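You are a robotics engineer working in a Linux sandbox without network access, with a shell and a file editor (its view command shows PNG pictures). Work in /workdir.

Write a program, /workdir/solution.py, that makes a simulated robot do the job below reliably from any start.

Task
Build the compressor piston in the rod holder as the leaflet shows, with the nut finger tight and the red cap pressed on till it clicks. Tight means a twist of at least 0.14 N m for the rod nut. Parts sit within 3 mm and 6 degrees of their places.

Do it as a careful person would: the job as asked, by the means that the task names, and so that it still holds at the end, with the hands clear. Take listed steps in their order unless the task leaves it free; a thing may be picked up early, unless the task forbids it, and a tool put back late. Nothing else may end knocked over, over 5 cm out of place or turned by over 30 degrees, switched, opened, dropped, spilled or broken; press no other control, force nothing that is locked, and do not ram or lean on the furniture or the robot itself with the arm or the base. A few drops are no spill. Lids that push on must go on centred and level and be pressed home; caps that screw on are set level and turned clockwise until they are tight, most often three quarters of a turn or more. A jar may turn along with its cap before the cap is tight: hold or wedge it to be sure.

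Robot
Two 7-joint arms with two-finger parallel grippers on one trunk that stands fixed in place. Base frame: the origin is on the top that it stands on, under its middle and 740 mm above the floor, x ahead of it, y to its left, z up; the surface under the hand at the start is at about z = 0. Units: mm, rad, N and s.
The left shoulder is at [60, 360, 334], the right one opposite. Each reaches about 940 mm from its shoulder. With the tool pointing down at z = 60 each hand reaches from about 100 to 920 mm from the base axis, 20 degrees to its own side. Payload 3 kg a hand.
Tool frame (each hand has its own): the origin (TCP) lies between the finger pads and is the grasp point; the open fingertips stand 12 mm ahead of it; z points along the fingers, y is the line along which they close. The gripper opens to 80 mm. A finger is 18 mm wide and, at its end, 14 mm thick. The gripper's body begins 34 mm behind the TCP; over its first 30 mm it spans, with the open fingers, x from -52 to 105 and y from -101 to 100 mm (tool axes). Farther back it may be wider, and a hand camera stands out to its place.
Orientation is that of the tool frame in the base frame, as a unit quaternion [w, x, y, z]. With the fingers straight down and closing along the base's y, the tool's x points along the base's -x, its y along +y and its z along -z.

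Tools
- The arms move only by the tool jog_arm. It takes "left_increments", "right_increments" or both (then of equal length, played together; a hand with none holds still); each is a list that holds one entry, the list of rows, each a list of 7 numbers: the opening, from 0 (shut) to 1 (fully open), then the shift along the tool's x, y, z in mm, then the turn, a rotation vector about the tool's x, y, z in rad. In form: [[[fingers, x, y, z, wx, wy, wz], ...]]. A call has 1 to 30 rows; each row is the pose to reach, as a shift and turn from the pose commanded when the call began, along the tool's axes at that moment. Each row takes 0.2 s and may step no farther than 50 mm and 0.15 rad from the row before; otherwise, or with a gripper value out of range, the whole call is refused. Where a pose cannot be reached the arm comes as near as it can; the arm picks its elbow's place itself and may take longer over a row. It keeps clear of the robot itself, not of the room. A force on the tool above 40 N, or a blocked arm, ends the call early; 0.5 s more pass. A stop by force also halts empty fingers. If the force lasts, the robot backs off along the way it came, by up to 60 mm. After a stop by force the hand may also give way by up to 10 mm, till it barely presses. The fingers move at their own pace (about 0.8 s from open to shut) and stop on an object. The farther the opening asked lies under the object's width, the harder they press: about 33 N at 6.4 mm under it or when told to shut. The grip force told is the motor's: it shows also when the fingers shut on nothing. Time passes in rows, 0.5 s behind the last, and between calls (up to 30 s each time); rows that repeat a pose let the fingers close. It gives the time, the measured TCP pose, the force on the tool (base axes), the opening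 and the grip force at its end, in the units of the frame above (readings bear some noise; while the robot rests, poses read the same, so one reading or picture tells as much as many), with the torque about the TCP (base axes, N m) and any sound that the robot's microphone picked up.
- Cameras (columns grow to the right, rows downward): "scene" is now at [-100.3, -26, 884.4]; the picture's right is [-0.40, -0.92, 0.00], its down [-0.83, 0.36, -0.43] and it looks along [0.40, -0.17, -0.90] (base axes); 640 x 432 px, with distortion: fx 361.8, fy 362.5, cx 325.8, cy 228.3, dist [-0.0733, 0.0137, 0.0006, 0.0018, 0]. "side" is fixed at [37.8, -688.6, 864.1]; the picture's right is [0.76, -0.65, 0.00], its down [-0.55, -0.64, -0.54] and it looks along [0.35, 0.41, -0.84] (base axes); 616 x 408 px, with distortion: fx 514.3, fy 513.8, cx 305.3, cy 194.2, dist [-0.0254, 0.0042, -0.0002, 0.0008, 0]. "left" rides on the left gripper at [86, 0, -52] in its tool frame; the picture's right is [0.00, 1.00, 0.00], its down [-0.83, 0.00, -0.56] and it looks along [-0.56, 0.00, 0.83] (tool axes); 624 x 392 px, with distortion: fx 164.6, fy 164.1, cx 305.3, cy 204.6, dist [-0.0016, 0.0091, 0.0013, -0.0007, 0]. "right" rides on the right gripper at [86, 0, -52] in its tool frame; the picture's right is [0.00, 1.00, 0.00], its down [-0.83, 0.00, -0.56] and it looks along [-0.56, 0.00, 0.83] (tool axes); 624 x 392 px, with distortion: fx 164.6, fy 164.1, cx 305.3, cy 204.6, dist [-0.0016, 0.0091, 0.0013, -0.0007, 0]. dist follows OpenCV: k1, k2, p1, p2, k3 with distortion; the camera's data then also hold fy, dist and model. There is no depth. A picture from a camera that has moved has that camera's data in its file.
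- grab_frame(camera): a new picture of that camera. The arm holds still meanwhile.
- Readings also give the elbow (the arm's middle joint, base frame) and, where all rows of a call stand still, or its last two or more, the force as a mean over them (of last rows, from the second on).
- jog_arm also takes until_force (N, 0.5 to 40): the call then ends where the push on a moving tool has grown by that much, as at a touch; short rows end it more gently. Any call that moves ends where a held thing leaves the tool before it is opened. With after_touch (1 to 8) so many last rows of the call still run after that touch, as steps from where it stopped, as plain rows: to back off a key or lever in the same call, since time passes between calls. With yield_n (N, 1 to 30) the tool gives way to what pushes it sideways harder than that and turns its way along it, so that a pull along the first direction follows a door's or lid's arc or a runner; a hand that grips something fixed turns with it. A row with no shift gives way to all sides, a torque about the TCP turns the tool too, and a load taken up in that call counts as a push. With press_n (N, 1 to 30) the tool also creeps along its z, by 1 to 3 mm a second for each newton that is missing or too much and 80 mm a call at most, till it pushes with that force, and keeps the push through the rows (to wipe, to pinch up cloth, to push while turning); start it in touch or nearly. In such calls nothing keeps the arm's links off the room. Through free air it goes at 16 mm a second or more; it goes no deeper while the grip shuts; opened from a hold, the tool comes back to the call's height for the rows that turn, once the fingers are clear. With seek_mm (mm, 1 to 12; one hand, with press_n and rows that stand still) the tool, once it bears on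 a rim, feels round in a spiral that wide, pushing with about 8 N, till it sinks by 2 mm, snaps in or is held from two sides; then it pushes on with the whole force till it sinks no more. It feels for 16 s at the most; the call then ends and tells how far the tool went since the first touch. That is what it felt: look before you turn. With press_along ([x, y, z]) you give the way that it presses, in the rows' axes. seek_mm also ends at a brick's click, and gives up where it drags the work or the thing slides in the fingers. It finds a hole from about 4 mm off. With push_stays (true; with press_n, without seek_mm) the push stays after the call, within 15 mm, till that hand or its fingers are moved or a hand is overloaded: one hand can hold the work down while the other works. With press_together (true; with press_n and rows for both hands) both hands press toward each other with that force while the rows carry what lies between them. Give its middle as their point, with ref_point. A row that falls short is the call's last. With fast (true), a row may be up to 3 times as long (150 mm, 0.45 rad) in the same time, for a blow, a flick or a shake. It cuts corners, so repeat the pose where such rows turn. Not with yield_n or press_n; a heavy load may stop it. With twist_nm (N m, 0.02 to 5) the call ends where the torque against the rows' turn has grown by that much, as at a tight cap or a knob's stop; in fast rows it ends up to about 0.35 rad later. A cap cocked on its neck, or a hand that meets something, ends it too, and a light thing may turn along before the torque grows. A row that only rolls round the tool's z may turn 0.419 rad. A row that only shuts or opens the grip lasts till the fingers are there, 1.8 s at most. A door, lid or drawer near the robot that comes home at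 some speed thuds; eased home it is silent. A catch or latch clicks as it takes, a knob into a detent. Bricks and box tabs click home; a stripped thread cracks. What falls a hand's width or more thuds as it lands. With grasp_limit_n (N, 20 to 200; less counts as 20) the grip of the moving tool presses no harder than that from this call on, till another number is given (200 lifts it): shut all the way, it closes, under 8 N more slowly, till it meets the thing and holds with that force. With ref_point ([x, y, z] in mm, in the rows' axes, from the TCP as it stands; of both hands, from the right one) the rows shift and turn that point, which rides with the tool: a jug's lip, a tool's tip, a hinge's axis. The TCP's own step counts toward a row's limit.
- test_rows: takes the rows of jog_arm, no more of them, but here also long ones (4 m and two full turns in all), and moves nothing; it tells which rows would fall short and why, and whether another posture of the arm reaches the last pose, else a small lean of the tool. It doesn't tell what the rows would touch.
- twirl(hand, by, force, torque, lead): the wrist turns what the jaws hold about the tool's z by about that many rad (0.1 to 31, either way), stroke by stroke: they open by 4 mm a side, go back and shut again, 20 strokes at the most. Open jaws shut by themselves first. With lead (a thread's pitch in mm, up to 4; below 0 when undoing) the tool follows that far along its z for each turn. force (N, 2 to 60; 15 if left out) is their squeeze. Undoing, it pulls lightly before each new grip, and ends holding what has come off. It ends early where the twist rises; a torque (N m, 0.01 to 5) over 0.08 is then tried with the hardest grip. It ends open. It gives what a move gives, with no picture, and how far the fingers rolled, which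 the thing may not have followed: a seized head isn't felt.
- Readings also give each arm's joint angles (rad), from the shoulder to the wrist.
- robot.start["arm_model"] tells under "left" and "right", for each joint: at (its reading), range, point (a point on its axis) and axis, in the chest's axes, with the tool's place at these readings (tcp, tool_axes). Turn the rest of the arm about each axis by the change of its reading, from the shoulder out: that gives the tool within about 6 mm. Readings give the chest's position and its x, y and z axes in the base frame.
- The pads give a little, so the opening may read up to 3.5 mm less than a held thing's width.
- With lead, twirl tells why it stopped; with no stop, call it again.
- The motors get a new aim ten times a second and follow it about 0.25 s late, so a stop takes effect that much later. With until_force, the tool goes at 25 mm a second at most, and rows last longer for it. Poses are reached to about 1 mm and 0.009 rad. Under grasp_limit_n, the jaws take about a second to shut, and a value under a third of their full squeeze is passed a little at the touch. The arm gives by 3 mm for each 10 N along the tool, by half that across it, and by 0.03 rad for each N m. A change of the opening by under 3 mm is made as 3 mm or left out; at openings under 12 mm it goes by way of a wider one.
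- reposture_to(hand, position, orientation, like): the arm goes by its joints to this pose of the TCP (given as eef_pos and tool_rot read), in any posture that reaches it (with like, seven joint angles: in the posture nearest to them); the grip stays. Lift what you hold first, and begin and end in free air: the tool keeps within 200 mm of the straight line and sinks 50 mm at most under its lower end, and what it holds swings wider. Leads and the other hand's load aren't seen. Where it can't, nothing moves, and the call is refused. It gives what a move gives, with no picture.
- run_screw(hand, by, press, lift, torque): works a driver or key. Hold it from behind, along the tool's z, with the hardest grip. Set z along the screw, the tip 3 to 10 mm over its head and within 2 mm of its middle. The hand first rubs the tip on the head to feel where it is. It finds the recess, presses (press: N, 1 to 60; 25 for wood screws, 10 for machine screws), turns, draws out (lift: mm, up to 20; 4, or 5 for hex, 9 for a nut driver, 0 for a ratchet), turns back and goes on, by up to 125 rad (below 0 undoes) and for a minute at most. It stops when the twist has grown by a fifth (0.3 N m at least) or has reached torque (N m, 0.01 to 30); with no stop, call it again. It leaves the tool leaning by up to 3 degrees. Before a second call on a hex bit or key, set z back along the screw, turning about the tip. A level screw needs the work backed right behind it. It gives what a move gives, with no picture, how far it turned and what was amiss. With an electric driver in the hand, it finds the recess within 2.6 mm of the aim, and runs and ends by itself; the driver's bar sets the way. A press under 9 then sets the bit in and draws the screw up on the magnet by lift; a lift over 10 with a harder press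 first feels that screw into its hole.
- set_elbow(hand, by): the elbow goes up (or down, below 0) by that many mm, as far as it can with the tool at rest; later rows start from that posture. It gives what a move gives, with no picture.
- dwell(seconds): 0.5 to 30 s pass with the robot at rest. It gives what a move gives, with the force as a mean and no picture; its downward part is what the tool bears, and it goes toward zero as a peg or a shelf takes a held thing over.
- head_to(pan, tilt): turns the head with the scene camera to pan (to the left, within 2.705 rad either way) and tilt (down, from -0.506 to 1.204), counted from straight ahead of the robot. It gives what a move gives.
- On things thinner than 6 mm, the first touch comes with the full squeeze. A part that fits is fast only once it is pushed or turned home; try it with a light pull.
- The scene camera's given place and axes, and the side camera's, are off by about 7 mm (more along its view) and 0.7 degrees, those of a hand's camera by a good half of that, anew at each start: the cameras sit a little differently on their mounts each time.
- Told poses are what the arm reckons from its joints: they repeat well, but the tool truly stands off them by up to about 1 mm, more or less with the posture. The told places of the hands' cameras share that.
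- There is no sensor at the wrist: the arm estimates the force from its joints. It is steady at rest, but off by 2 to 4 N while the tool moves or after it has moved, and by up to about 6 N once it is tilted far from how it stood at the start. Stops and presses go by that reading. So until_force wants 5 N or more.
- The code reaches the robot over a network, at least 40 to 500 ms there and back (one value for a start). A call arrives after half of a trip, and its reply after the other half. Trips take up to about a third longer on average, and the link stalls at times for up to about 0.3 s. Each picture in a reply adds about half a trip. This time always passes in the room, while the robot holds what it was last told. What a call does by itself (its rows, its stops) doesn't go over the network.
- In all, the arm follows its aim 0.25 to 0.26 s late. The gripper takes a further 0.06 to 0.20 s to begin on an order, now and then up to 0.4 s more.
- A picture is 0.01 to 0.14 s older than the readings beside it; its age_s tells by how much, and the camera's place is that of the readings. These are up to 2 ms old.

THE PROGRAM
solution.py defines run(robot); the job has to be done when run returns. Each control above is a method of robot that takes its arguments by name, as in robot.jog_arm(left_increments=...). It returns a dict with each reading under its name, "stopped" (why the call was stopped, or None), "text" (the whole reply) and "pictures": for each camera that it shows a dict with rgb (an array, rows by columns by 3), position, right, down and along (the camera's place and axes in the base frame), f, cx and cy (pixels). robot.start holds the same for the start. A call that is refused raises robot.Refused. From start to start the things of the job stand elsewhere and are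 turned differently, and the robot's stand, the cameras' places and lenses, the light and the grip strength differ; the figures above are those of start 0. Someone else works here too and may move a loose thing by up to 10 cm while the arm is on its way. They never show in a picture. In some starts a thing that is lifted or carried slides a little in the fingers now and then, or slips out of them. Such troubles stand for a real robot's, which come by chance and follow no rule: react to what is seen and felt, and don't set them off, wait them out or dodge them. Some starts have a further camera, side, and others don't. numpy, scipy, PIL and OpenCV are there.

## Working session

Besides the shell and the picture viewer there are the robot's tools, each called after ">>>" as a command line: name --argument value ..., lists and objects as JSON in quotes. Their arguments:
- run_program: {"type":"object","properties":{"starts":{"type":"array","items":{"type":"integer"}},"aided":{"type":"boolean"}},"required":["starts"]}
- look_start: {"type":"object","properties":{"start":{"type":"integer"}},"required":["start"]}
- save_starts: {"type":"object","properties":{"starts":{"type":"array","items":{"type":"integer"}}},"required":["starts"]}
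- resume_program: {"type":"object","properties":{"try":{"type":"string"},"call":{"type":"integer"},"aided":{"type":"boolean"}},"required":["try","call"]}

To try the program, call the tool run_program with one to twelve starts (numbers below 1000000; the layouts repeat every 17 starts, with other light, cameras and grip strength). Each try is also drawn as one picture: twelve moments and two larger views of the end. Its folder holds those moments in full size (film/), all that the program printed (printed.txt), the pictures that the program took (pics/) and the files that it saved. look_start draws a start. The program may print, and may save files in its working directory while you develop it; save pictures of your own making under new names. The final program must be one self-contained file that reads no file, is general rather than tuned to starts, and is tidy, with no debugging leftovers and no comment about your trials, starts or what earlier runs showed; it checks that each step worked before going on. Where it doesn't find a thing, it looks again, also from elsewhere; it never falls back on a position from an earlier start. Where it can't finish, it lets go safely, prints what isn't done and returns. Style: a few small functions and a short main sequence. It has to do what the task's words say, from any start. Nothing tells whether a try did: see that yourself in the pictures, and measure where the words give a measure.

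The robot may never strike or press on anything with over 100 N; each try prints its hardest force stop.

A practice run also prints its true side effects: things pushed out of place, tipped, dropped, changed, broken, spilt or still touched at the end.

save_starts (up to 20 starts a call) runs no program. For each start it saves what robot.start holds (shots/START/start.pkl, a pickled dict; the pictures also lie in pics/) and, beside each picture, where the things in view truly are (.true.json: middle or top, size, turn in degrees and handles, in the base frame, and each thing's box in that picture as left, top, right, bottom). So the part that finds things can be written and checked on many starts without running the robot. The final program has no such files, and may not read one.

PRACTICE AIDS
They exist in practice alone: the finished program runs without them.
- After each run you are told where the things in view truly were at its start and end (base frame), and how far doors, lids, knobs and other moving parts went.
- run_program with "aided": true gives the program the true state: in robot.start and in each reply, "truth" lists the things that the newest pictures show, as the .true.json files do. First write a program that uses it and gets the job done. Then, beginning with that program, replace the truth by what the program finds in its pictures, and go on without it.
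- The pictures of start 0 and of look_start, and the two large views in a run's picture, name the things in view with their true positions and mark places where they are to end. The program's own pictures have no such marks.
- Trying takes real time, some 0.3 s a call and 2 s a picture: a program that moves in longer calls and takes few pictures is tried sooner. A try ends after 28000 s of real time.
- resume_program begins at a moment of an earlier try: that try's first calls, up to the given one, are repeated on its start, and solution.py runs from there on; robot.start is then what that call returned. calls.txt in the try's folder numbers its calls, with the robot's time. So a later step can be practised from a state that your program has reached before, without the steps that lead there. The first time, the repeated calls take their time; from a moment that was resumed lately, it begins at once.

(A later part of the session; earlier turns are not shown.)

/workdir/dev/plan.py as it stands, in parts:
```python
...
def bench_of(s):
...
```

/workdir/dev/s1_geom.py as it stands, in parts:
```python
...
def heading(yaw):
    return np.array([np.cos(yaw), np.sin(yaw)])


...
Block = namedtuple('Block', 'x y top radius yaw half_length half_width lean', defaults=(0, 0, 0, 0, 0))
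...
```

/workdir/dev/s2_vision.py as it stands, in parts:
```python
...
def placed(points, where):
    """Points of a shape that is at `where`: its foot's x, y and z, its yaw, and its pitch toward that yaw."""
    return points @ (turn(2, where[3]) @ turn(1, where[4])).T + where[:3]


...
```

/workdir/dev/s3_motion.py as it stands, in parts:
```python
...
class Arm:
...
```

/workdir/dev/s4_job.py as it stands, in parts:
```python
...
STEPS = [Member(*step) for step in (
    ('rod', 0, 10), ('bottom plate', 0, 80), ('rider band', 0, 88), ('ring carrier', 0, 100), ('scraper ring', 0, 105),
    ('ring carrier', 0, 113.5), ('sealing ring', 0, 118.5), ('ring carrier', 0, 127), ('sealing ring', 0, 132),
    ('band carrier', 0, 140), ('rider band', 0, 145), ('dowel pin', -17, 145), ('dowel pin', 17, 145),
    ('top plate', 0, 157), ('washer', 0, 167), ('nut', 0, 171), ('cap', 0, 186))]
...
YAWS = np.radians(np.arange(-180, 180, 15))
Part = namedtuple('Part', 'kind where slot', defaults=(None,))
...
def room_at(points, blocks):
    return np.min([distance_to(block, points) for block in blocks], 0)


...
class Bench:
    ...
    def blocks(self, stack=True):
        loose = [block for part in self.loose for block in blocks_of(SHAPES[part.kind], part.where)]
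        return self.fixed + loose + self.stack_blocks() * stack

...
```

```bash
cd /workdir; cat > dev/t12.py <<'EOF'
from why import *
b=bench_of(9); b.built=STEPS[:15]; Arm.look=lambda self:None
b.loose=[Part('cap',np.r_[284,206,0,0,0.])]
foot=np.array([478,-58.]); yaw=-1.5
b.fixed[3]=Block(*placed(np.array([0, 85, 270]), np.r_[foot,0,yaw,0]), 0, yaw, 215, 105,0.46)
print(b.fixed[3], placed(np.array([[-215,-20,0],[215,-20,0]]),np.r_[foot,0,yaw,0]))
middle=np.array([444,161,9.5]); ways = np.c_[heading(YAWS).T, 0 * YAWS]; blocks=b.blocks()
room = sum(np.sqrt(room_at(middle + far * ways, blocks)) for far in (10, 20, 40, 60, 90))
print(dict(zip(np.degrees(YAWS).round(),room.round())))
EOF
dev/py dev/t12.py
```

```text
Block(x=np.float64(562.7870738613447), y=np.float64(-51.987337858245255), top=np.float64(270.0), radius=0, yaw=-1.5, half_length=215, half_width=105, lean=0.46) [[ 442.84160191  155.04667809    0.        ]
 [ 473.25859863 -273.87616615    0.        ]]
{np.float64(-180.0): np.float64(16.0), np.float64(-165.0): np.float64(22.0), np.float64(-150.0): np.float64(26.0), np.float64(-135.0): np.float64(27.0), np.float64(-120.0): np.float64(24.0), np.float64(-105.0): np.float64(19.0), np.float64(-90.0): np.float64(12.0), np.float64(-75.0): np.float64(1.0), np.float64(-60.0): np.float64(0.0), np.float64(-45.0): np.float64(0.0), np.float64(-30.0): np.float64(1.0), np.float64(-15.0): np.float64(2.0), np.float64(0.0): np.float64(7.0), np.float64(15.0): np.float64(19.0), np.float64(30.0): np.float64(24.0), np.float64(45.0): np.float64(28.0), np.float64(60.0): np.float64(31.0), np.float64(75.0): np.float64(32.0), np.float64(90.0): np.float64(31.0), np.float64(105.0): np.float64(27.0), np.float64(120.0): np.float64(23.0), np.float64(135.0): np.float64(17.0), np.float64(150.0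): np.float64(14.0), np.float64(165.0): np.float64(14.0)}
```

```bash
cd /workdir; (dev/py dev/plan.py 5 9 & dev/py dev/plan.py 12 7; wait) 2>&1 | tail; dev/mk
```

```text
5 cal 0.8 1.1 0.9 0.6 0.3 0.3 0.5 1.7 1.0 1.5 0.9 0.6 1.9 2.0 0.3 1.7 2.9 1.6 homes 6
12 cal 1.2 1.3 (F-0.25 0.7) 0.6 0.4 0.5 0.2 1.4 0.2 1.3 0.2 0.5 0.2 2.3 2.4 0.4 1.7 1.1 3.0 homes 3
7 cal 1.2 1.3 0.6 0.1 2.6 0.2 1.3 0.5 1.3 0.1 0.2 0.1 2.1 2.5 0.3 1.8 1.1 2.7 homes 2
9 cal 1.2 1.4 (F0.00 1.8) 0.2 0.1 1.3 0.2 1.6 0.3 1.3 0.1 0.3 0.2 2.0 2.1 0.4 1.7 2.0 1.1 homes 3
1292 solution.py
```

>>> run_program --starts '[119,120,121,122,123,124,125,126]' --aided true

```text
start 119: the program ran to its end; ended at 1213 s after 514 calls; force stops 0; side effects: none; picture: runs/039_start119/film.png
truly, at the start (base frame, mm): piston rod middle [528.0, 51.0, 103.0], turned -88.0 degrees; bottom plate middle [250.0, -138.0, 10.0], turned -68.0 degrees; rider band middle [255.0, -507.0, 6.0], turned -111.0 degrees; ring carrier middle [222.0, -47.0, 7.0], turned -96.0 degrees; scraper ring middle [389.0, -435.0, 4.0], turned -71.0 degrees; ring carrier middle [178.0, 35.0, 7.0], turned -78.0 degrees; sealing ring middle [179.0, -260.0, 4.0], turned -81.0 degrees; ring carrier middle [282.0, 39.0, 7.0], turned -114.0 degrees; sealing ring middle [213.0, -360.0, 4.0], turned -95.0 degrees; band carrier middle [369.0, 21.0, 9.0], turned -79.0 degrees; rider band middle [390.0, -526.0, 6.0], turned -98.0 degrees; dowel pin middle [529.0, 1.0, 21.0], turned -88.0 degrees; dowel pin middle [531.0, -29.0, 21.0], turned -88.0 degrees; top plate middle [336.0, 162.0, 5.0], turned -111.0 degrees; rod washer middle [532.0, -61.0, 20.0], turned -88.0 degrees; rod nut middle [269.0, -215.0, 6.0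], turned -104.0 degrees
truly, at the end (base frame, mm): piston rod middle [360.0, -180.0, 103.0], turned -91.0 degrees; bottom plate middle [360.0, -180.0, 90.0], turned -114.0 degrees; rider band middle [360.0, -180.0, 94.0], turned -83.0 degrees; ring carrier middle [360.0, -180.0, 107.0], turned -97.0 degrees; scraper ring middle [360.0, -180.0, 109.0], turned -132.0 degrees; ring carrier middle [360.0, -180.0, 133.0], turned -124.0 degrees; sealing ring middle [360.0, -180.0, 122.0], turned -112.0 degrees; ring carrier middle [360.0, -180.0, 120.0], turned -175.0 degrees; sealing ring middle [360.0, -180.0, 136.0], turned -82.0 degrees; band carrier middle [360.0, -180.0, 149.0], turned -91.0 degrees; rider band middle [360.0, -180.0, 151.0], turned 35.0 degrees; top plate middle [360.0, -180.0, 162.0], turned 89.0 degrees; rod washer middle [360.0, -180.0, 169.0], turned -103.0 degrees; rod nut middle [360.0, -180.0, 177.0], turned 91.0 degrees; thread cap middle [360.0, -180.0, 193.0], turned 51.0 degrees; leaflet middle [577.0, -375.0, 133.0], turned -97.0 degrees
The piston is built.
robot time 1213.3 calls 514 cpu 36

start 120: the program ran to its end; ended at 1001 s after 480 calls; force stops 0; side effects: none; picture: runs/039_start120/film.png
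truly, at the start (base frame, mm): piston rod middle [481.0, 404.0, 103.0], turned -61.0 degrees; bottom plate middle [251.0, 248.0, 10.0], turned -88.0 degrees; rider band middle [142.0, -72.0, 6.0], turned -95.0 degrees; ring carrier middle [291.0, 350.0, 7.0], turned -61.0 degrees; scraper ring middle [406.0, 19.0, 4.0], turned -87.0 degrees; ring carrier middle [303.0, 433.0, 7.0], turned -93.0 degrees; sealing ring middle [203.0, 141.0, 4.0], turned -66.0 degrees; ring carrier middle [212.0, 501.0, 7.0], turned -78.0 degrees; sealing ring middle [231.0, 21.0, 4.0], turned -83.0 degrees; band carrier middle [384.0, 335.0, 9.0], turned -99.0 degrees; rider band middle [350.0, -76.0, 6.0], turned -99.0 degrees; dowel pin middle [505.0, 360.0, 21.0], turned -61.0 degrees; dowel pin middle [519.0, 334.0, 21.0], turned -61.0 degrees; top plate middle [306.0, 511.0, 5.0], turned -95.0 degrees; rod washer middle [534.0, 306.0, 20.0], turned -61.0 degrees; rod nut middle [357.0, 138.0, 6.0], turned -88.0 degrees
truly, at the end (base frame, mm): piston rod middle [360.0, 220.0, 103.0], turned -90.0 degrees; bottom plate middle [360.0, 220.0, 90.0], turned 1.0 degrees; rider band middle [360.0, 220.0, 151.0], turned -98.0 degrees; ring carrier middle [360.0, 220.0, 107.0], turned -92.0 degrees; scraper ring middle [360.0, 220.0, 109.0], turned -12.0 degrees; ring carrier middle [360.0, 220.0, 120.0], turned -139.0 degrees; sealing ring middle [360.0, 219.0, 122.0], turned -38.0 degrees; ring carrier middle [360.0, 220.0, 133.0], turned -140.0 degrees; sealing ring middle [360.0, 219.0, 136.0], turned -54.0 degrees; band carrier middle [360.0, 220.0, 149.0], turned -94.0 degrees; rider band middle [360.0, 220.0, 94.0], turned -69.0 degrees; dowel pin middle [358.0, 204.0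, 155.0], turned 118.0 degrees; dowel pin middle [361.0, 236.0, 155.0], turned -125.0 degrees; top plate middle [360.0, 220.0, 162.0], turned -94.0 degrees; rod washer middle [360.0, 220.0, 169.0], turned -164.0 degrees; rod nut middle [360.0, 220.0, 177.0], turned -82.0 degrees
The piston is built.
robot time 1001.1 calls 480 cpu 31

start 121: the program ran to its end; ended at 1210 s after 514 calls; force stops 0; side effects: none; picture: runs/039_start121/film.png
truly, at the start (base frame, mm): piston rod middle [523.0, 451.0, 103.0], turned -66.0 degrees; bottom plate middle [380.0, 328.0, 10.0], turned -102.0 degrees; rider band middle [206.0, -77.0, 6.0], turned -112.0 degrees; ring carrier middle [241.0, 226.0, 7.0], turned -102.0 degrees; scraper ring middle [326.0, -24.0, 4.0], turned -79.0 degrees; ring carrier middle [176.0, 441.0, 7.0], turned -83.0 degrees; sealing ring middle [284.0, 139.0, 4.0], turned -86.0 degrees; ring carrier middle [222.0, 529.0, 7.0], turned -73.0 degrees; sealing ring middle [153.0, 35.0, 4.0], turned -103.0 degrees; band carrier middle [358.0, 406.0, 9.0], turned -82.0 degrees; rider band middle [354.0, -129.0, 6.0], turned -109.0 degrees; dowel pin middle [543.0, 405.0, 21.0], turned -66.0 degrees; dowel pin middle [555.0, 378.0, 21.0], turned -66.0 degrees; top plate middle [337.0, 564.0, 5.0], turned -111.0 degrees; rod washer middle [569.0, 348.0, 20.0], turned -66.0 degrees; rod nut middle [344.0, 64.0, 6.0], turned -81.0 degrees
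truly, at the end (base frame, mm): piston rod middle [360.0, 220.0, 103.0], turned -91.0 degrees; bottom plate middle [360.0, 220.0, 90.0], turned 107.0 degrees; rider band middle [360.0, 220.0, 94.0], turned -158.0 degrees; ring carrier middle [360.0, 220.0, 107.0], turned -59.0 degrees; scraper ring middle [360.0, 220.0, 109.0], turned -37.0 degrees; ring carrier middle [360.0, 220.0, 133.0], turned -176.0 degrees; sealing ring middle [360.0, 220.0, 122.0], turned -43.0 degrees; ring carrier middle [360.0, 220.0, 120.0], turned 179.0 degrees; sealing ring middle [360.0, 220.0, 136.0], turned -106.0 degrees; band carrier middle [360.0, 220.0, 149.0], turned -90.0 degrees; rider band middle [360.0, 220.0, 151.0], turned -96.0 degrees; dowel pin middle [360.0, 204.0, 155.0], turned 101.0 degrees; dowel pin middle [360.0, 236.0, 155.0], turned -124.0 degrees; top plate middle [360.0, 220.0, 162.0], turned 90.0 degrees; rod washer middle [360.0, 220.0, 169.0], turned -167.0 degrees; rod nut middle [360.0, 220.0, 177.0], turned -27.0 degrees
rider band: the hand met something on its way down
The piston is built.
robot time 1210.1 calls 514 cpu 36

start 122: the program ran to its end; ended at 1385 s after 720 calls; force stops 2, the hardest at 40 N; side effects: none; picture: runs/039_start122/film.png
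truly, at the start (base frame, mm): piston rod middle [573.0, 342.0, 103.0], turned -112.0 degrees; bottom plate middle [429.0, 334.0, 10.0], turned -94.0 degrees; rider band middle [176.0, -87.0, 6.0], turned -86.0 degrees; ring carrier middle [213.0, 223.0, 7.0], turned -100.0 degrees; scraper ring middle [355.0, 27.0, 4.0], turned -103.0 degrees; ring carrier middle [278.0, 309.0, 7.0], turned -56.0 degrees; sealing ring middle [207.0, 143.0, 4.0], turned -79.0 degrees; ring carrier middle [202.0, 545.0, 7.0], turned -105.0 degrees; sealing ring middle [211.0, 11.0, 4.0], turned -109.0 degrees; band carrier middle [350.0, 423.0, 9.0], turned -116.0 degrees; rider band middle [259.0, -76.0, 6.0], turned -86.0 degrees; top plate middle [463.0, 513.0, 5.0], turned -80.0 degrees; rod washer middle [531.0, 238.0, 20.0], turned -112.0 degrees; rod nut middle [393.0, 136.0, 6.0], turned -87.0 degrees; thread cap middle [432.0, 114.0, 7.0], turned -91.0 degrees; leaflet middle [589.0, -88.0, 133.0], turned -94.0 degrees
truly, at the end (base frame, mm): piston rod middle [360.0, 220.0, 103.0], turned -90.0 degrees; bottom plate middle [360.0, 220.0, 90.0], turned -140.0 degrees; rider band middle [360.0, 220.0, 151.0], turned -69.0 degrees; ring carrier middle [360.0, 220.0, 120.0], turned -40.0 degrees; scraper ring middle [360.0, 220.0, 109.0], turned -89.0 degrees; ring carrier middle [360.0, 220.0, 107.0], turned -117.0 degrees; sealing ring middle [360.0, 220.0, 122.0], turned -49.0 degrees; ring carrier middle [360.0, 220.0, 133.0], turned 180.0 degrees; sealing ring middle [360.0, 220.0, 136.0], turned -110.0 degrees; band carrier middle [360.0, 220.0, 149.0], turned -91.0 degrees; rider band middle [360.0, 220.0, 94.0], turned -86.0 degrees; dowel pin middle [360.0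, 236.0, 155.0], turned -142.0 degrees; dowel pin middle [360.0, 203.0, 155.0], turned 46.0 degrees; top plate middle [360.0, 220.0, 162.0], turned -90.0 degrees; rod washer middle [360.0, 220.0, 169.0], turned -163.0 degrees; rod nut middle [360.0, 220.0, 177.0], turned -87.0 degrees
dowel pin: the arm stopped: stopped in row 6 (left hand): the held thing left the tool; the commanded pose is now the measured one
dowel pin: neither hand could take it where it lay
dowel pin: it is not between the fingers
dowel pin: it is not between the fingers
The piston is built.
robot time 1385.0 calls 720 cpu 63

start 123: the program ran to its end; ended at 1017 s after 473 calls; force stops 0; side effects: none; picture: runs/039_start123/film.png
truly, at the start (base frame, mm): piston rod middle [505.0, 419.0, 103.0], turned -102.0 degrees; bottom plate middle [381.0, 336.0, 10.0], turned -83.0 degrees; rider band middle [259.0, -97.0, 6.0], turned -91.0 degrees; ring carrier middle [289.0, 313.0, 7.0], turned -95.0 degrees; scraper ring middle [396.0, 20.0, 4.0], turned -100.0 degrees; ring carrier middle [245.0, 399.0, 7.0], turned -95.0 degrees; sealing ring middle [201.0, 202.0, 4.0], turned -64.0 degrees; ring carrier middle [182.0, 544.0, 7.0], turned -114.0 degrees; sealing ring middle [211.0, 30.0, 4.0], turned -124.0 degrees; band carrier middle [400.0, 453.0, 9.0], turned -88.0 degrees; rider band middle [368.0, -97.0, 6.0], turned -88.0 degrees; dowel pin middle [494.0, 370.0, 21.0], turned -102.0 degrees; dowel pin middle [488.0, 341.0, 21.0], turned -102.0 degrees; top plate middle [298.0, 500.0, 5.0], turned -121.0 degrees; rod washer middle [481.0, 310.0, 20.0], turned -102.0 degrees; rod nut middle [330.0, 117.0, 6.0], turned -101.0 degrees
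truly, at the end (base frame, mm): piston rod middle [360.0, 220.0, 103.0], turned -89.0 degrees; bottom plate middle [360.0, 220.0, 90.0], turned -143.0 degrees; rider band middle [360.0, 220.0, 151.0], turned -77.0 degrees; ring carrier middle [360.0, 220.0, 107.0], turned 175.0 degrees; scraper ring middle [360.0, 220.0, 109.0], turned 5.0 degrees; ring carrier middle [360.0, 220.0, 133.0], turned -125.0 degrees; sealing ring middle [360.0, 220.0, 122.0], turned -19.0 degrees; ring carrier middle [360.0, 220.0, 120.0], turned 171.0 degrees; sealing ring middle [360.0, 220.0, 136.0], turned -94.0 degrees; band carrier middle [360.0, 220.0, 149.0], turned -91.0 degrees; rider band middle [360.0, 220.0, 94.0], turned 2.0 degrees; dowel pin middle [360.0, 203.0, 155.0], turned 90.0 degrees; dowel pin middle [360.0, 237.0, 155.0], turned -135.0 degrees; top plate middle [360.0, 220.0, 162.0], turned -92.0 degrees; rod washer middle [360.0, 219.0, 169.0], turned -147.0 degrees; rod nut middle [360.0, 220.0, 177.0], turned -83.0 degrees
The piston is built.
robot time 1017.0 calls 473 cpu 31

start 124: the program ran to its end; ended at 1176 s after 487 calls; force stops 0; side effects: none; picture: runs/039_start124/film.png
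truly, at the start (base frame, mm): piston rod middle [518.0, 31.0, 103.0], turned -98.0 degrees; bottom plate middle [218.0, -186.0, 10.0], turned -116.0 degrees; rider band middle [234.0, -510.0, 6.0], turned -72.0 degrees; ring carrier middle [186.0, -47.0, 7.0], turned -87.0 degrees; scraper ring middle [335.0, -392.0, 4.0], turned -62.0 degrees; ring carrier middle [248.0, 27.0, 7.0], turned -96.0 degrees; sealing ring middle [215.0, -302.0, 4.0], turned -79.0 degrees; ring carrier middle [213.0, 122.0, 7.0], turned -97.0 degrees; sealing ring middle [213.0, -426.0, 4.0], turned -96.0 degrees; band carrier middle [324.0, 33.0, 9.0], turned -100.0 degrees; rider band middle [414.0, -497.0, 6.0], turned -123.0 degrees; dowel pin middle [512.0, -19.0, 21.0], turned -98.0 degrees; dowel pin middle [508.0, -48.0, 21.0], turned -98.0 degrees; top plate middle [407.0, 136.0, 5.0], turned -114.0 degrees; rod washer middle [504.0, -80.0, 20.0], turned -98.0 degrees; rod nut middle [388.0, -272.0, 6.0], turned -89.0 degrees
truly, at the end (base frame, mm): piston rod middle [360.0, -180.0, 103.0], turned -90.0 degrees; bottom plate middle [360.0, -180.0, 90.0], turned -159.0 degrees; rider band middle [360.0, -180.0, 151.0], turned -14.0 degrees; ring carrier middle [360.0, -180.0, 107.0], turned -88.0 degrees; scraper ring middle [360.0, -180.0, 109.0], turned -63.0 degrees; ring carrier middle [360.0, -180.0, 120.0], turned -127.0 degrees; sealing ring middle [359.0, -180.0, 122.0], turned -67.0 degrees; ring carrier middle [360.0, -180.0, 133.0], turned -113.0 degrees; sealing ring middle [359.0, -180.0, 136.0], turned -52.0 degrees; band carrier middle [360.0, -180.0, 149.0], turned -92.0 degrees; rider band middle [360.0, -180.0, 94.0], turned 26.0 degrees; top plate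 middle [360.0, -180.0, 162.0], turned 88.0 degrees; rod washer middle [360.0, -180.0, 169.0], turned -118.0 degrees; rod nut middle [360.0, -180.0, 177.0], turned -14.0 degrees; thread cap middle [360.0, -180.0, 193.0], turned -52.0 degrees; leaflet middle [581.0, -380.0, 133.0], turned -95.0 degrees
The piston is built.
robot time 1176.3 calls 487 cpu 33

start 125: the program ran to its end; ended at 994 s after 468 calls; force stops 0; side effects: none; picture: runs/039_start125/film.png
truly, at the start (base frame, mm): piston rod middle [450.0, 479.0, 103.0], turned -103.0 degrees; bottom plate middle [320.0, 329.0, 10.0], turned -75.0 degrees; rider band middle [160.0, -48.0, 6.0], turned -95.0 degrees; ring carrier middle [228.0, 220.0, 7.0], turned -105.0 degrees; scraper ring middle [343.0, 42.0, 4.0], turned -80.0 degrees; ring carrier middle [232.0, 378.0, 7.0], turned -83.0 degrees; sealing ring middle [234.0, 94.0, 4.0], turned -104.0 degrees; ring carrier middle [232.0, 568.0, 7.0], turned -123.0 degrees; sealing ring middle [260.0, 9.0, 4.0], turned -85.0 degrees; band carrier middle [314.0, 410.0, 9.0], turned -86.0 degrees; rider band middle [302.0, -78.0, 6.0], turned -64.0 degrees; dowel pin middle [438.0, 431.0, 21.0], turned -103.0 degrees; dowel pin middle [431.0, 402.0, 21.0], turned -103.0 degrees; top plate middle [326.0, 505.0, 5.0], turned -97.0 degrees; rod washer middle [424.0, 370.0, 20.0], turned -103.0 degrees; rod nut middle [387.0, 125.0, 6.0], turned -90.0 degrees
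truly, at the end (base frame, mm): piston rod middle [360.0, 220.0, 103.0], turned -90.0 degrees; bottom plate middle [360.0, 220.0, 90.0], turned -137.0 degrees; rider band middle [360.0, 220.0, 151.0], turned -68.0 degrees; ring carrier middle [360.0, 220.0, 107.0], turned -32.0 degrees; scraper ring middle [360.0, 220.0, 109.0], turned 8.0 degrees; ring carrier middle [360.0, 220.0, 133.0], turned -101.0 degrees; sealing ring middle [360.0, 220.0, 122.0], turned -92.0 degrees; sealing ring middle [360.0, 220.0, 136.0], turned -58.0 degrees; band carrier middle [360.0, 220.0, 149.0], turned -95.0 degrees; rider band middle [360.0, 220.0, 94.0], turned -51.0 degrees; dowel pin middle [359.0, 204.0, 155.0], turned 73.0 degrees; dowel pin middle [362.0, 237.0, 155.0], turned 75.0 degrees; top plate middle [360.0, 220.0, 162.0], turned -95.0 degrees; rod washer middle [360.0, 220.0, 169.0], turned -153.0 degrees; rod nut middle [360.0, 220.0, 177.0], turned -26.0 degrees; thread cap middle [360.0, 220.0, 193.0], turned 19.0 degrees
The piston is built.
robot time 993.7 calls 468 cpu 31

start 126: the program ran to its end; ended at 2378 s after 1256 calls; force stops 0; side effects: none; picture: runs/039_start126/film.png
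truly, at the start (base frame, mm): piston rod middle [490.0, 357.0, 103.0], turned -108.0 degrees; bottom plate middle [347.0, 352.0, 10.0], turned -89.0 degrees; rider band middle [200.0, -101.0, 6.0], turned -67.0 degrees; ring carrier middle [169.0, 271.0, 7.0], turned -53.0 degrees; scraper ring middle [366.0, 12.0, 4.0], turned -85.0 degrees; ring carrier middle [187.0, 366.0, 7.0], turned -128.0 degrees; sealing ring middle [183.0, 170.0, 4.0], turned -60.0 degrees; ring carrier middle [178.0, 483.0, 7.0], turned -108.0 degrees; sealing ring middle [271.0, 18.0, 4.0], turned -86.0 degrees; band carrier middle [415.0, 469.0, 9.0], turned -77.0 degrees; rider band middle [329.0, -85.0, 6.0], turned -96.0 degrees; dowel pin middle [474.0, 309.0, 21.0], turned -108.0 degrees; dowel pin middle [465.0, 281.0, 21.0], turned -108.0 degrees; top plate middle [343.0, 561.0, 5.0], turned -93.0 degrees; rod washer middle [455.0, 250.0, 20.0], turned -108.0 degrees; rod nut middle [268.0, 156.0, 6.0], turned -55.0 degrees
truly, at the end (base frame, mm): piston rod middle [360.0, 220.0, 103.0], turned -90.0 degrees; bottom plate middle [360.0, 220.0, 90.0], turned -119.0 degrees; rider band middle [200.0, -101.0, 6.0], turned -67.0 degrees; ring carrier middle [169.0, 271.0, 7.0], turned -53.0 degrees; scraper ring middle [361.0, 220.0, 109.0], turned 5.0 degrees; ring carrier middle [360.0, 220.0, 107.0], turned -114.0 degrees; sealing ring middle [360.0, 220.0, 123.0], turned -30.0 degrees; ring carrier middle [360.0, 220.0, 120.0], turned 180.0 degrees; sealing ring middle [271.0, 18.0, 4.0], turned -86.0 degrees; band carrier middle [414.0, 469.0, 9.0], turned -77.0 degrees; rider band middle [361.0, 220.0, 94.0], turned -66.0 degrees; dowel pin middle [474.0, 309.0,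 21.0], turned -108.0 degrees; dowel pin middle [465.0, 281.0, 21.0], turned -108.0 degrees; top plate middle [343.0, 561.0, 5.0], turned -93.0 degrees; rod washer middle [455.0, 250.0, 20.0], turned -108.0 degrees; rod nut middle [268.0, 156.0, 6.0], turned -55.0 degrees
ring carrier: the hand met something on its way down
ring carrier: neither hand could take it where it lay
ring carrier: neither hand could take it where it lay
ring carrier: the arm stopped: stopped in row 5 (left hand): the held thing left the tool; the commanded pose is now the measured one
ring carrier: the arm stopped: stopped in row 19 (left hand): the arm was blocked (arm near the robot's body); the commanded pose is now the measured one
ring carrier: neither hand could take it where it lay
ring carrier: neither hand could take it where it lay
ring carrier: it is not between the fingers
ring carrier: neither hand could take it where it lay
ring carrier: neither hand could take it where it lay
ring carrier: it is not between the fingers
ring carrier: neither hand could take it where it lay
ring carrier: neither hand could take it where it lay
ring carrier: it is not between the fingers
Stopped: the ring carrier could not be seated. Not built in: ring carrier, sealing ring, band carrier, rider band, dowel pin, dowel pin, top plate, washer, nut, cap.
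robot time 2378.0 calls 1256 cpu 524
```

```bash
cd /workdir; cat dev/lg; grep -v "^[0-9]* jog_arm\|PIC\|loose" runs/039_start126/log.txt | cut -c1-200 | sed -n '1,400p' | grep -n "" | sed -n '40,150p'
```

```text
#!/bin/bash
# lg RUN [from-pattern]: the notes of a run
sed -n "/${2:-.}/,\$p" /workdir/runs/$1*/log.txt | grep -vE "^[0-9]+ |loose" | sed 's/stopped in row [0-9]* ([a-z]* hand): //; s/the force on the tool changed by as much as was asked.*/F/; s/; the commanded pose.*//' | cut -c1-150
40:  spot ring carrier [168.28, 270.08, 0.0, 0.52, 0.0] 0.61 1.72
41:  grasp left Hold(leans=(0.72, 0.82, 0.9), point=(-8, 0, 11), height=8, opening=66, width=40.8) [-0.79, 0.72, 0.72]
42:TROUBLE the hand met something on its way down
43:  search ring carrier [[546.0, 492.0], [550.0, 272.0], [416.0, 470.0], [186.0, 366.0], [170.0, 270.0], [188.0, 366.0], [178.0, 482.0]] 5
44:162 reposture_to l build_in/deliver/pick/claim/search/inspect/view/approach/go_home t 280.4 p [498.6, 270.8, 424.9] w 0.0 F [-0.5, 0.4, 2.1] q [0.2, -0.35, 0.0, 2.2, 0.0, 1.3, -0.2] {'like': [0.2, -0.
45:  inspect ring carrier [546.0, 492.0] [560.07, 515.5, 88.04, 2.35, 2.08] 0.1 -62.77
46:176 reposture_to l build_in/deliver/pick/claim/search/inspect/view/approach/go_home t 307.6 p [498.3, 270.9, 425.1] w 0.0 F [-0.4, 0.0, -0.1] q [0.19, -0.35, 0.01, 2.2, 0.0, 1.3, -0.2] {'like': [0.2, 
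47:  inspect ring carrier [550.0, 272.0] [525.23, 284.27, 33.13, 5.94, 2.19] 0.13 -55.61
48:187 reposture_to l build_in/deliver/pick/claim/search/inspect/view/approach/go_home t 333.9 p [498.3, 271.5, 425.1] w 0.0 F [1.2, -0.5, 0.8] q [0.2, -0.35, 0.0, 2.2, 0.0, 1.3, -0.21] {'like': [0.2, -0
49:189 reposture_to l build_in/deliver/pick/claim/search/inspect/view/approach/go_home t 335.9 p [498.4, 271.4, 425.1] w 0.0 F [1.2, -0.4, 0.8] q [0.2, -0.35, 0.0, 2.2, 0.0, 1.3, -0.21] {'like': [0.2, -0
50:195 reposture_to l build_in/deliver/pick/claim/search/inspect/view/approach/go_home t 345.4 p [498.8, 270.5, 424.8] w 0.0 F [-1.9, -1.2, 1.3] q [0.16, -0.35, 0.03, 2.2, 0.01, 1.31, -0.21] {'like': [0.
51:197 reposture_to l build_in/deliver/pick/claim/search/inspect/view/approach/go_home t 347.4 p [498.4, 271.2, 424.7] w 0.0 F [-1.0, -1.4, 1.5] q [0.16, -0.35, 0.03, 2.2, 0.01, 1.3, -0.2] {'like': [0.2,
52:203 reposture_to l build_in/deliver/pick/claim/search/inspect/view/approach/go_home t 356.1 p [499.0, 271.1, 424.5] w 0.0 F [-2.4, -1.2, 0.5] q [0.18, -0.35, 0.02, 2.2, 0.0, 1.3, -0.2] {'like': [0.2, 
53:  inspect ring carrier [186.0, 366.0] [186.11, 365.52, 0.0, 4.4, 0.0] 0.62 143.07
54:  spot ring carrier [186.39, 365.22, 0.0, 4.4, 0.0] 0.69 0.41
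55:  grasp left Hold(leans=(0.72, 0.82, 0.9), point=(-8, 0, 11), height=8, opening=66, width=40.8) [0.0, 0.9, 0.9]
56:  spot ring carrier [186.6, 365.21, 0.0, 4.4, 0.0] 0.7 0.21
57:  width 41.1
58:  held [-0.25, -0.42, 0.5, 0.0, 0.0] 0.46
59:  lower [0.0, 0.0, 0.0, 0.0, 0.0] [-0.24, -0.17, -0.1] stopped in row 16 (left hand): the force on the tool changed by as much as was asked; the commanded pose now lies on the row's line, as far along
60:  pat 0.24 stopped in row 13 (left hand): the force on the tool changed by as much as was asked; the commanded pose now lies on the row's line, as far along as the tool got 
61:STEP scraper ring 0 105
62:  spot scraper ring [365.09, 11.27, 0.0, 0.0, 0.0] 0.7 1.67
63:  grasp left Hold(leans=(0.72, 0.82), point=(-8, 0, 11), height=3, opening=72, width=55) [-2.36, 0.72, 0.72]
64:  spot scraper ring [365.39, 11.21, 0.0, 0.0, 0.0] 0.68 0.31
65:  width 55.1
66:  held [-0.51, -1.05, -0.12, 0.0, 0.0] 0.67
67:  lower [0.0, 0.0, 0.0, 0.0, 0.0] [0.53, 0.04, 0.46] stopped in row 16 (left hand): the force on the tool changed by as much as was asked; the commanded pose now lies on the row's line, as far along a
68:  pat 0.34 stopped in row 13 (left hand): the force on the tool changed by as much as was asked; the commanded pose now lies on the row's line, as far along as the tool got 
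69:STEP ring carrier 0 113.5
70:258 reposture_to l build_in/deliver/pick/reach_for/approach/go_home t 470.1 p [498.5, 271.1, 424.4] w 66.0 F [-3.0, -0.5, 0.2] q [0.2, -0.35, 0.0, 2.2, 0.0, 1.3, -0.2] {'like': [0.2, -0.35, 0.0, 2.2, 
71:259 test_rows {} left hand would fall short: row 11, 12 (row 11: the arm would meet the robot's body; short by 10.0 mm and 0.0 rad; another posture of the arm reaches the last pose)
72:260 test_rows {} left hand would fall short: row 12, 13 (row 12: the arm would meet the robot's body; short by 33.0 mm and 0.0 rad; no clear posture reaches the last pose from here; it does with the t
73:264 reposture_to r build_in/deliver/pick/reach_for/approach/go_home t 478.5 p [498.3, -270.1, 425.1] w 66.0 F [0.8, 0.0, 1.5] q [0.19, -0.35, 0.01, 2.2, 0.0, 1.3, -0.2] {'like': [0.2, -0.35, 0.0, 2.2,
74:266 reposture_to r build_in/deliver/pick/reach_for/approach/go_home t 482.6 p [498.5, -270.8, 424.8] w 66.0 F [0.9, -0.2, 1.2] q [0.19, -0.35, 0.01, 2.2, 0.0, 1.3, -0.2] {'like': [0.2, -0.35, 0.0, 2.2
75:270 reposture_to l build_in/deliver/pick/reach_for/approach/go_home t 491.5 p [498.2, 270.4, 424.8] w 66.0 F [-1.4, -0.4, -0.6] q [0.17, -0.35, 0.03, 2.2, 0.01, 1.3, -0.21] {'like': [0.2, -0.35, 0.0, 
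76:272 reposture_to l build_in/deliver/pick/reach_for/drag_out/approach/go_home t 494.0 p [498.3, 271.5, 424.6] w 79.9 F [-0.3, -1.1, -1.0] q [0.17, -0.35, 0.03, 2.2, 0.01, 1.3, -0.21] {'like': [0.2, -0.
77:276 reposture_to r build_in/deliver/pick/reach_for/drag_out/approach/go_home t 507.3 p [498.3, -272.5, 425.1] w 79.9 F [0.4, 0.1, 0.7] q [0.16, -0.35, 0.03, 2.2, 0.01, 1.3, -0.21] {'like': [0.2, -0.35
78:TROUBLE neither hand could take it where it lay
79:  search ring carrier [[628.0, 356.0], [626.0, 154.0], [504.0, 352.0], [390.0, 218.0], [170.0, 270.0], [180.0, 480.0]] 4
80:290 reposture_to l build_in/deliver/pick/claim/search/inspect/view/approach/go_home t 531.9 p [497.9, 271.2, 424.9] w 0.0 F [0.8, 0.3, 2.6] q [0.2, -0.35, -0.0, 2.2, -0.0, 1.3, -0.2] {'like': [0.2, -0
81:296 reposture_to l build_in/deliver/pick/claim/search/inspect/view/approach/go_home t 543.7 p [498.1, 271.0, 425.2] w 0.0 F [-0.5, -0.6, 1.9] q [0.16, -0.35, 0.04, 2.2, 0.01, 1.3, -0.21] {'like': [0.2
82:298 reposture_to l build_in/deliver/pick/claim/search/inspect/view/approach/go_home t 546.0 p [498.1, 270.9, 425.1] w 0.0 F [-0.5, -0.5, 2.0] q [0.16, -0.35, 0.04, 2.2, 0.01, 1.3, -0.21] {'like': [0.2
83:304 reposture_to l build_in/deliver/pick/claim/search/inspect/view/approach/go_home t 556.0 p [498.6, 271.3, 424.8] w 0.0 F [1.4, 0.9, -0.2] q [0.18, -0.35, 0.02, 2.2, 0.01, 1.3, -0.21] {'like': [0.2,
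84:  inspect ring carrier [628.0, 356.0] [585.81, 346.75, 31.72, 5.88, 1.56] 0.06 -73.03
85:310 reposture_to l build_in/deliver/pick/claim/search/inspect/view/approach/go_home t 575.3 p [497.7, 271.0, 425.2] w 0.0 F [-0.8, 0.1, 0.8] q [0.2, -0.35, 0.0, 2.2, -0.0, 1.3, -0.2] {'like': [0.2, -0
86:312 reposture_to l build_in/deliver/pick/claim/search/inspect/view/approach/go_home t 577.6 p [497.8, 271.0, 425.2] w 0.0 F [-0.8, 0.0, 0.7] q [0.2, -0.35, 0.0, 2.2, -0.0, 1.3, -0.2] {'like': [0.2, -0
87:314 reposture_to l build_in/deliver/pick/claim/search/inspect/view/approach/go_home t 579.8 p [497.8, 271.0, 425.2] w 0.0 F [-0.8, -0.1, 0.7] q [0.2, -0.35, 0.0, 2.2, -0.0, 1.3, -0.2] {'like': [0.2, -
88:316 reposture_to l build_in/deliver/pick/claim/search/inspect/view/approach/go_home t 582.1 p [497.8, 271.0, 425.2] w 0.0 F [-0.8, 0.0, 0.8] q [0.2, -0.35, 0.0, 2.2, -0.0, 1.3, -0.2] {'like': [0.2, -0
89:323 reposture_to l build_in/deliver/pick/claim/search/inspect/view/approach/go_home t 595.8 p [498.5, 270.8, 424.5] w 0.0 F [0.0, 0.0, -0.1] q [0.2, -0.35, -0.0, 2.2, 0.0, 1.3, -0.2] {'like': [0.2, -0
90:325 reposture_to l build_in/deliver/pick/claim/search/inspect/view/approach/go_home t 598.1 p [498.6, 270.9, 424.5] w 0.0 F [0.1, 0.0, 0.0] q [0.2, -0.35, -0.0, 2.2, 0.0, 1.3, -0.2] {'like': [0.2, -0.
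91:  inspect ring carrier [626.0, 154.0] [647.78, 103.52, 24.82, 6.03, 2.25] 0.02 -50.59
92:  inspect ring carrier [504.0, 352.0] [500.5, 357.08, 12.57, 3.09, 0.48] 0.21 -38.74
93:  inspect ring carrier [390.0, 218.0] [397.25, 227.26, 42.31, -0.01, 1.78] 0.19 -34.28
94:355 reposture_to l build_in/deliver/pick/claim/search/inspect/view/approach/go_home t 657.6 p [498.2, 270.9, 424.6] w 0.0 F [-0.2, -1.0, 0.5] q [0.2, -0.35, -0.0, 2.2, 0.0, 1.3, -0.2] {'like': [0.2, -
95:357 reposture_to l build_in/deliver/pick/claim/search/inspect/view/approach/go_home t 659.5 p [498.3, 271.0, 424.5] w 0.0 F [-0.2, -1.1, 0.4] q [0.2, -0.35, 0.0, 2.2, 0.0, 1.3, -0.2] {'like': [0.2, -0
96:359 reposture_to l build_in/deliver/pick/claim/search/inspect/view/approach/go_home t 661.6 p [498.3, 271.0, 424.5] w 0.0 F [-0.2, 0.2, 1.4] q [0.2, -0.35, 0.0, 2.2, 0.0, 1.3, -0.2] {'like': [0.2, -0.
97:365 reposture_to l build_in/deliver/pick/claim/search/inspect/view/approach/go_home t 670.7 p [498.5, 271.9, 424.7] w 0.0 F [-1.3, -0.5, 0.1] q [0.2, -0.35, -0.0, 2.2, 0.0, 1.31, -0.2] {'like': [0.2, 
98:371 reposture_to l build_in/deliver/pick/claim/search/inspect/view/approach/go_home t 679.5 p [498.6, 271.2, 424.2] w 0.0 F [-3.2, 0.8, 0.9] q [0.2, -0.35, 0.0, 2.2, 0.0, 1.3, -0.2] {'like': [0.2, -0.
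99:  inspect ring carrier [170.0, 270.0] [168.4, 270.15, 0.0, 3.22, 0.0] 0.57 121.65
100:377 reposture_to l build_in/deliver/pick/reach_for/approach/go_home t 695.5 p [498.2, 270.6, 424.8] w 65.6 F [-0.9, -0.4, -0.4] q [0.22, -0.35, -0.01, 2.2, -0.0, 1.3, -0.19] {'like': [0.2, -0.35, 0.0,
101:378 test_rows {} left hand would fall short: row 11, 12 (row 11: the arm would meet the robot's body; short by 14.0 mm and 0.0 rad; another posture of the arm reaches the last pose)
102:379 test_rows {} left hand would fall short: row 12, 13 (row 12: the arm would meet the robot's body; short by 36.0 mm and 0.0 rad; no clear posture reaches the last pose from here)
103:383 reposture_to r build_in/deliver/pick/reach_for/approach/go_home t 705.0 p [498.1, -272.2, 424.8] w 66.0 F [-0.2, -1.3, 0.3] q [0.17, -0.35, 0.03, 2.2, 0.01, 1.3, -0.21] {'like': [0.2, -0.35, 0.0, 
104:385 reposture_to r build_in/deliver/pick/reach_for/approach/go_home t 709.6 p [498.2, -271.4, 424.9] w 66.0 F [0.2, -1.1, 0.0] q [0.17, -0.35, 0.03, 2.2, 0.01, 1.3, -0.21] {'like': [0.2, -0.35, 0.0, 2
105:389 reposture_to l build_in/deliver/pick/reach_for/approach/go_home t 718.1 p [498.2, 270.6, 424.8] w 65.6 F [-1.1, -2.0, 0.7] q [0.18, -0.35, 0.02, 2.2, 0.01, 1.3, -0.21] {'like': [0.2, -0.35, 0.0, 2
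106:391 reposture_to l build_in/deliver/pick/reach_for/drag_out/approach/go_home t 720.5 p [498.9, 271.1, 424.8] w 79.6 F [-1.8, -2.7, 0.0] q [0.18, -0.35, 0.02, 2.2, 0.01, 1.3, -0.21] {'like': [0.2, -0.3
107:395 reposture_to r build_in/deliver/pick/reach_for/drag_out/approach/go_home t 733.0 p [498.1, -272.1, 424.8] w 79.9 F [1.1, -1.9, 0.1] q [0.17, -0.35, 0.02, 2.2, 0.01, 1.3, -0.21] {'like': [0.2, -0.3
108:TROUBLE neither hand could take it where it lay
109:  search ring carrier [[510.0, 350.0], [170.0, 270.0], [178.0, 482.0]] 1
110:409 reposture_to l build_in/deliver/pick/claim/search/inspect/view/approach/go_home t 756.2 p [498.8, 271.8, 425.5] w 0.0 F [-0.6, 0.7, 1.7] q [0.19, -0.35, 0.0, 2.2, 0.0, 1.3, -0.2] {'like': [0.2, -0
111:419 reposture_to l build_in/deliver/pick/claim/search/inspect/view/approach/go_home t 771.6 p [498.2, 272.0, 424.7] w 0.0 F [-2.0, -0.9, 1.3] q [0.19, -0.35, 0.0, 2.2, 0.0, 1.3, -0.2] {'like': [0.2, -
112:  inspect ring carrier [178.0, 482.0] [176.89, 481.55, 0.0, 4.78, 0.0] 0.58 128.43
113:  spot ring carrier [177.03, 481.26, 0.0, 4.78, 0.0] 0.54 0.32
114:  grasp left Hold(leans=(0.72, 0.82, 0.9), point=(-8, 0, 11), height=8, opening=66, width=40.8) [0.79, 0.72, 0.72]
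115:  spot ring carrier [177.08, 481.23, 0.0, 4.78, 0.0] 0.63 0.06
116:  width 41.1
117:TROUBLE the arm stopped: stopped in row 5 (left hand): the held thing left the tool; the commanded pose is now the measured one
118:  search ring carrier [[220.0, 524.0], [548.0, 492.0], [548.0, 268.0], [414.0, 472.0], [170.0, 270.0], [220.0, 524.0]] 5
119:  inspect ring carrier [220.0, 524.0] [219.54, 524.75, 0.0, 0.24, 0.0] 0.58 128.4
120:  spot ring carrier [219.64, 524.48, 0.0, 0.24, 0.0] 0.59 0.28
121:  grasp left Hold(leans=(0.72, 0.82, 0.9), point=(-8, 0, 11), height=8, opening=66, width=40.8) [0.79, 0.72, 0.72]
122:  spot ring carrier [219.86, 524.51, 0.0, 0.24, 0.0] 0.62 0.22
123:  width 40.8
124:  held [0.19, -0.74, -0.81, 0.0, 0.0] 0.56
125:  lower [0.0, 0.0, 0.0, 0.0, 0.0] [0.61, -0.4, 0.26] stopped in row 16 (left hand): the force on the tool changed by as much as was asked; the commanded pose now lies on the row's line, as far along a
126:  pat 0.34 stopped in row 11 (left hand): the force on the tool changed by as much as was asked; the commanded pose now lies on the row's line, as far along as the tool got thud
127:STEP sealing ring 0 118.5
128:  spot sealing ring [181.04, 169.63, 0.0, 0.0, 0.0] 0.59 2.98
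129:  grasp left Hold(leans=(0.72, 0.82), point=(-8, 0, 11), height=3, opening=72, width=55) [-0.79, 0.72, 0.72]
130:  spot sealing ring [181.04, 169.71, 0.0, 0.0, 0.0] 0.53 0.08
131:  width 55.1
132:  held [0.47, -0.83, -0.89, 0.0, 0.0] 0.54
133:  lower [0.0, 0.0, 0.0, 0.0, 0.0] [0.45, -0.36, -0.04] stopped in row 22 (left hand): the force on the tool changed by as much as was asked; the commanded pose now lies on the row's line, as far along
134:  pat 0.04 stopped in row 10 (left hand): the force on the tool changed by as much as was asked; the commanded pose now lies on the row's line, as far along as the tool got thud
135:STEP ring carrier 0 127
136:506 test_rows {} left hand would fall short: row 12 (row 12: the arm would meet the robot's body; short by 39.0 mm and 0.0 rad; another posture of the arm reaches the last pose)
137:TROUBLE the arm stopped: stopped in row 19 (left hand): the arm was blocked (arm near the robot's body); the commanded pose is now the measured one
138:  search ring carrier [[628.0, 352.0], [628.0, 154.0], [504.0, 352.0], [170.0, 270.0]] 3
139:521 reposture_to l build_in/deliver/pick/claim/search/inspect/view/approach/go_home t 949.2 p [498.5, 271.5, 424.6] w 0.0 F [-0.9, -0.1, 1.6] q [0.19, -0.35, 0.01, 2.2, 0.01, 1.3, -0.21] {'like': [0.2
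140:527 reposture_to l build_in/deliver/pick/claim/search/inspect/view/approach/go_home t 960.8 p [498.4, 271.9, 424.9] w 0.0 F [1.5, 1.1, -0.8] q [0.16, -0.35, 0.04, 2.2, 0.01, 1.3, -0.22] {'like': [0.2,
141:529 reposture_to l build_in/deliver/pick/claim/search/inspect/view/approach/go_home t 963.1 p [498.5, 271.9, 424.8] w 0.0 F [1.4, 1.1, -0.9] q [0.16, -0.35, 0.04, 2.2, 0.01, 1.3, -0.22] {'like': [0.2,
142:  inspect ring carrier [628.0, 352.0] [594.62, 339.05, 22.97, 6.12, 2.54] 0.03 -75.2
143:539 reposture_to l build_in/deliver/pick/claim/search/inspect/view/approach/go_home t 985.1 p [498.6, 271.2, 424.8] w 0.0 F [1.5, -0.3, 0.4] q [0.19, -0.35, 0.01, 2.2, 0.0, 1.3, -0.2] {'like': [0.2, -
144:541 reposture_to l build_in/deliver/pick/claim/search/inspect/view/approach/go_home t 987.7 p [498.7, 271.1, 424.8] w 0.0 F [1.4, -0.3, 0.2] q [0.19, -0.35, 0.01, 2.2, 0.0, 1.3, -0.2] {'like': [0.2, -
145:543 reposture_to l build_in/deliver/pick/claim/search/inspect/view/approach/go_home t 989.9 p [498.7, 271.1, 424.8] w 0.0 F [1.5, -0.3, 0.3] q [0.19, -0.35, 0.01, 2.2, 0.0, 1.3, -0.2] {'like': [0.2, -
146:545 reposture_to l build_in/deliver/pick/claim/search/inspect/view/approach/go_home t 992.1 p [498.7, 271.1, 424.8] w 0.0 F [1.5, -0.3, 0.3] q [0.19, -0.35, 0.01, 2.2, 0.0, 1.3, -0.2] {'like': [0.2, -
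147:552 reposture_to l build_in/deliver/pick/claim/search/inspect/view/approach/go_home t 1005.8 p [498.4, 271.4, 424.4] w 0.0 F [-0.1, -0.6, 0.4] q [0.2, -0.35, 0.0, 2.2, 0.0, 1.3, -0.21] {'like': [0.2, 
148:554 reposture_to l build_in/deliver/pick/claim/search/inspect/view/approach/go_home t 1008.1 p [498.5, 271.2, 424.6] w 0.0 F [0.5, -0.3, -0.2] q [0.2, -0.35, 0.0, 2.2, -0.0, 1.3, -0.2] {'like': [0.2, 
149:  inspect ring carrier [628.0, 154.0] [634.59, 104.84, 24.91, 6.03, 2.21] 0.02 -52.39
150:  inspect ring carrier [504.0, 352.0] [497.39, 353.49, 22.06, 3.08, 2.63] 0.18 -31.32
```

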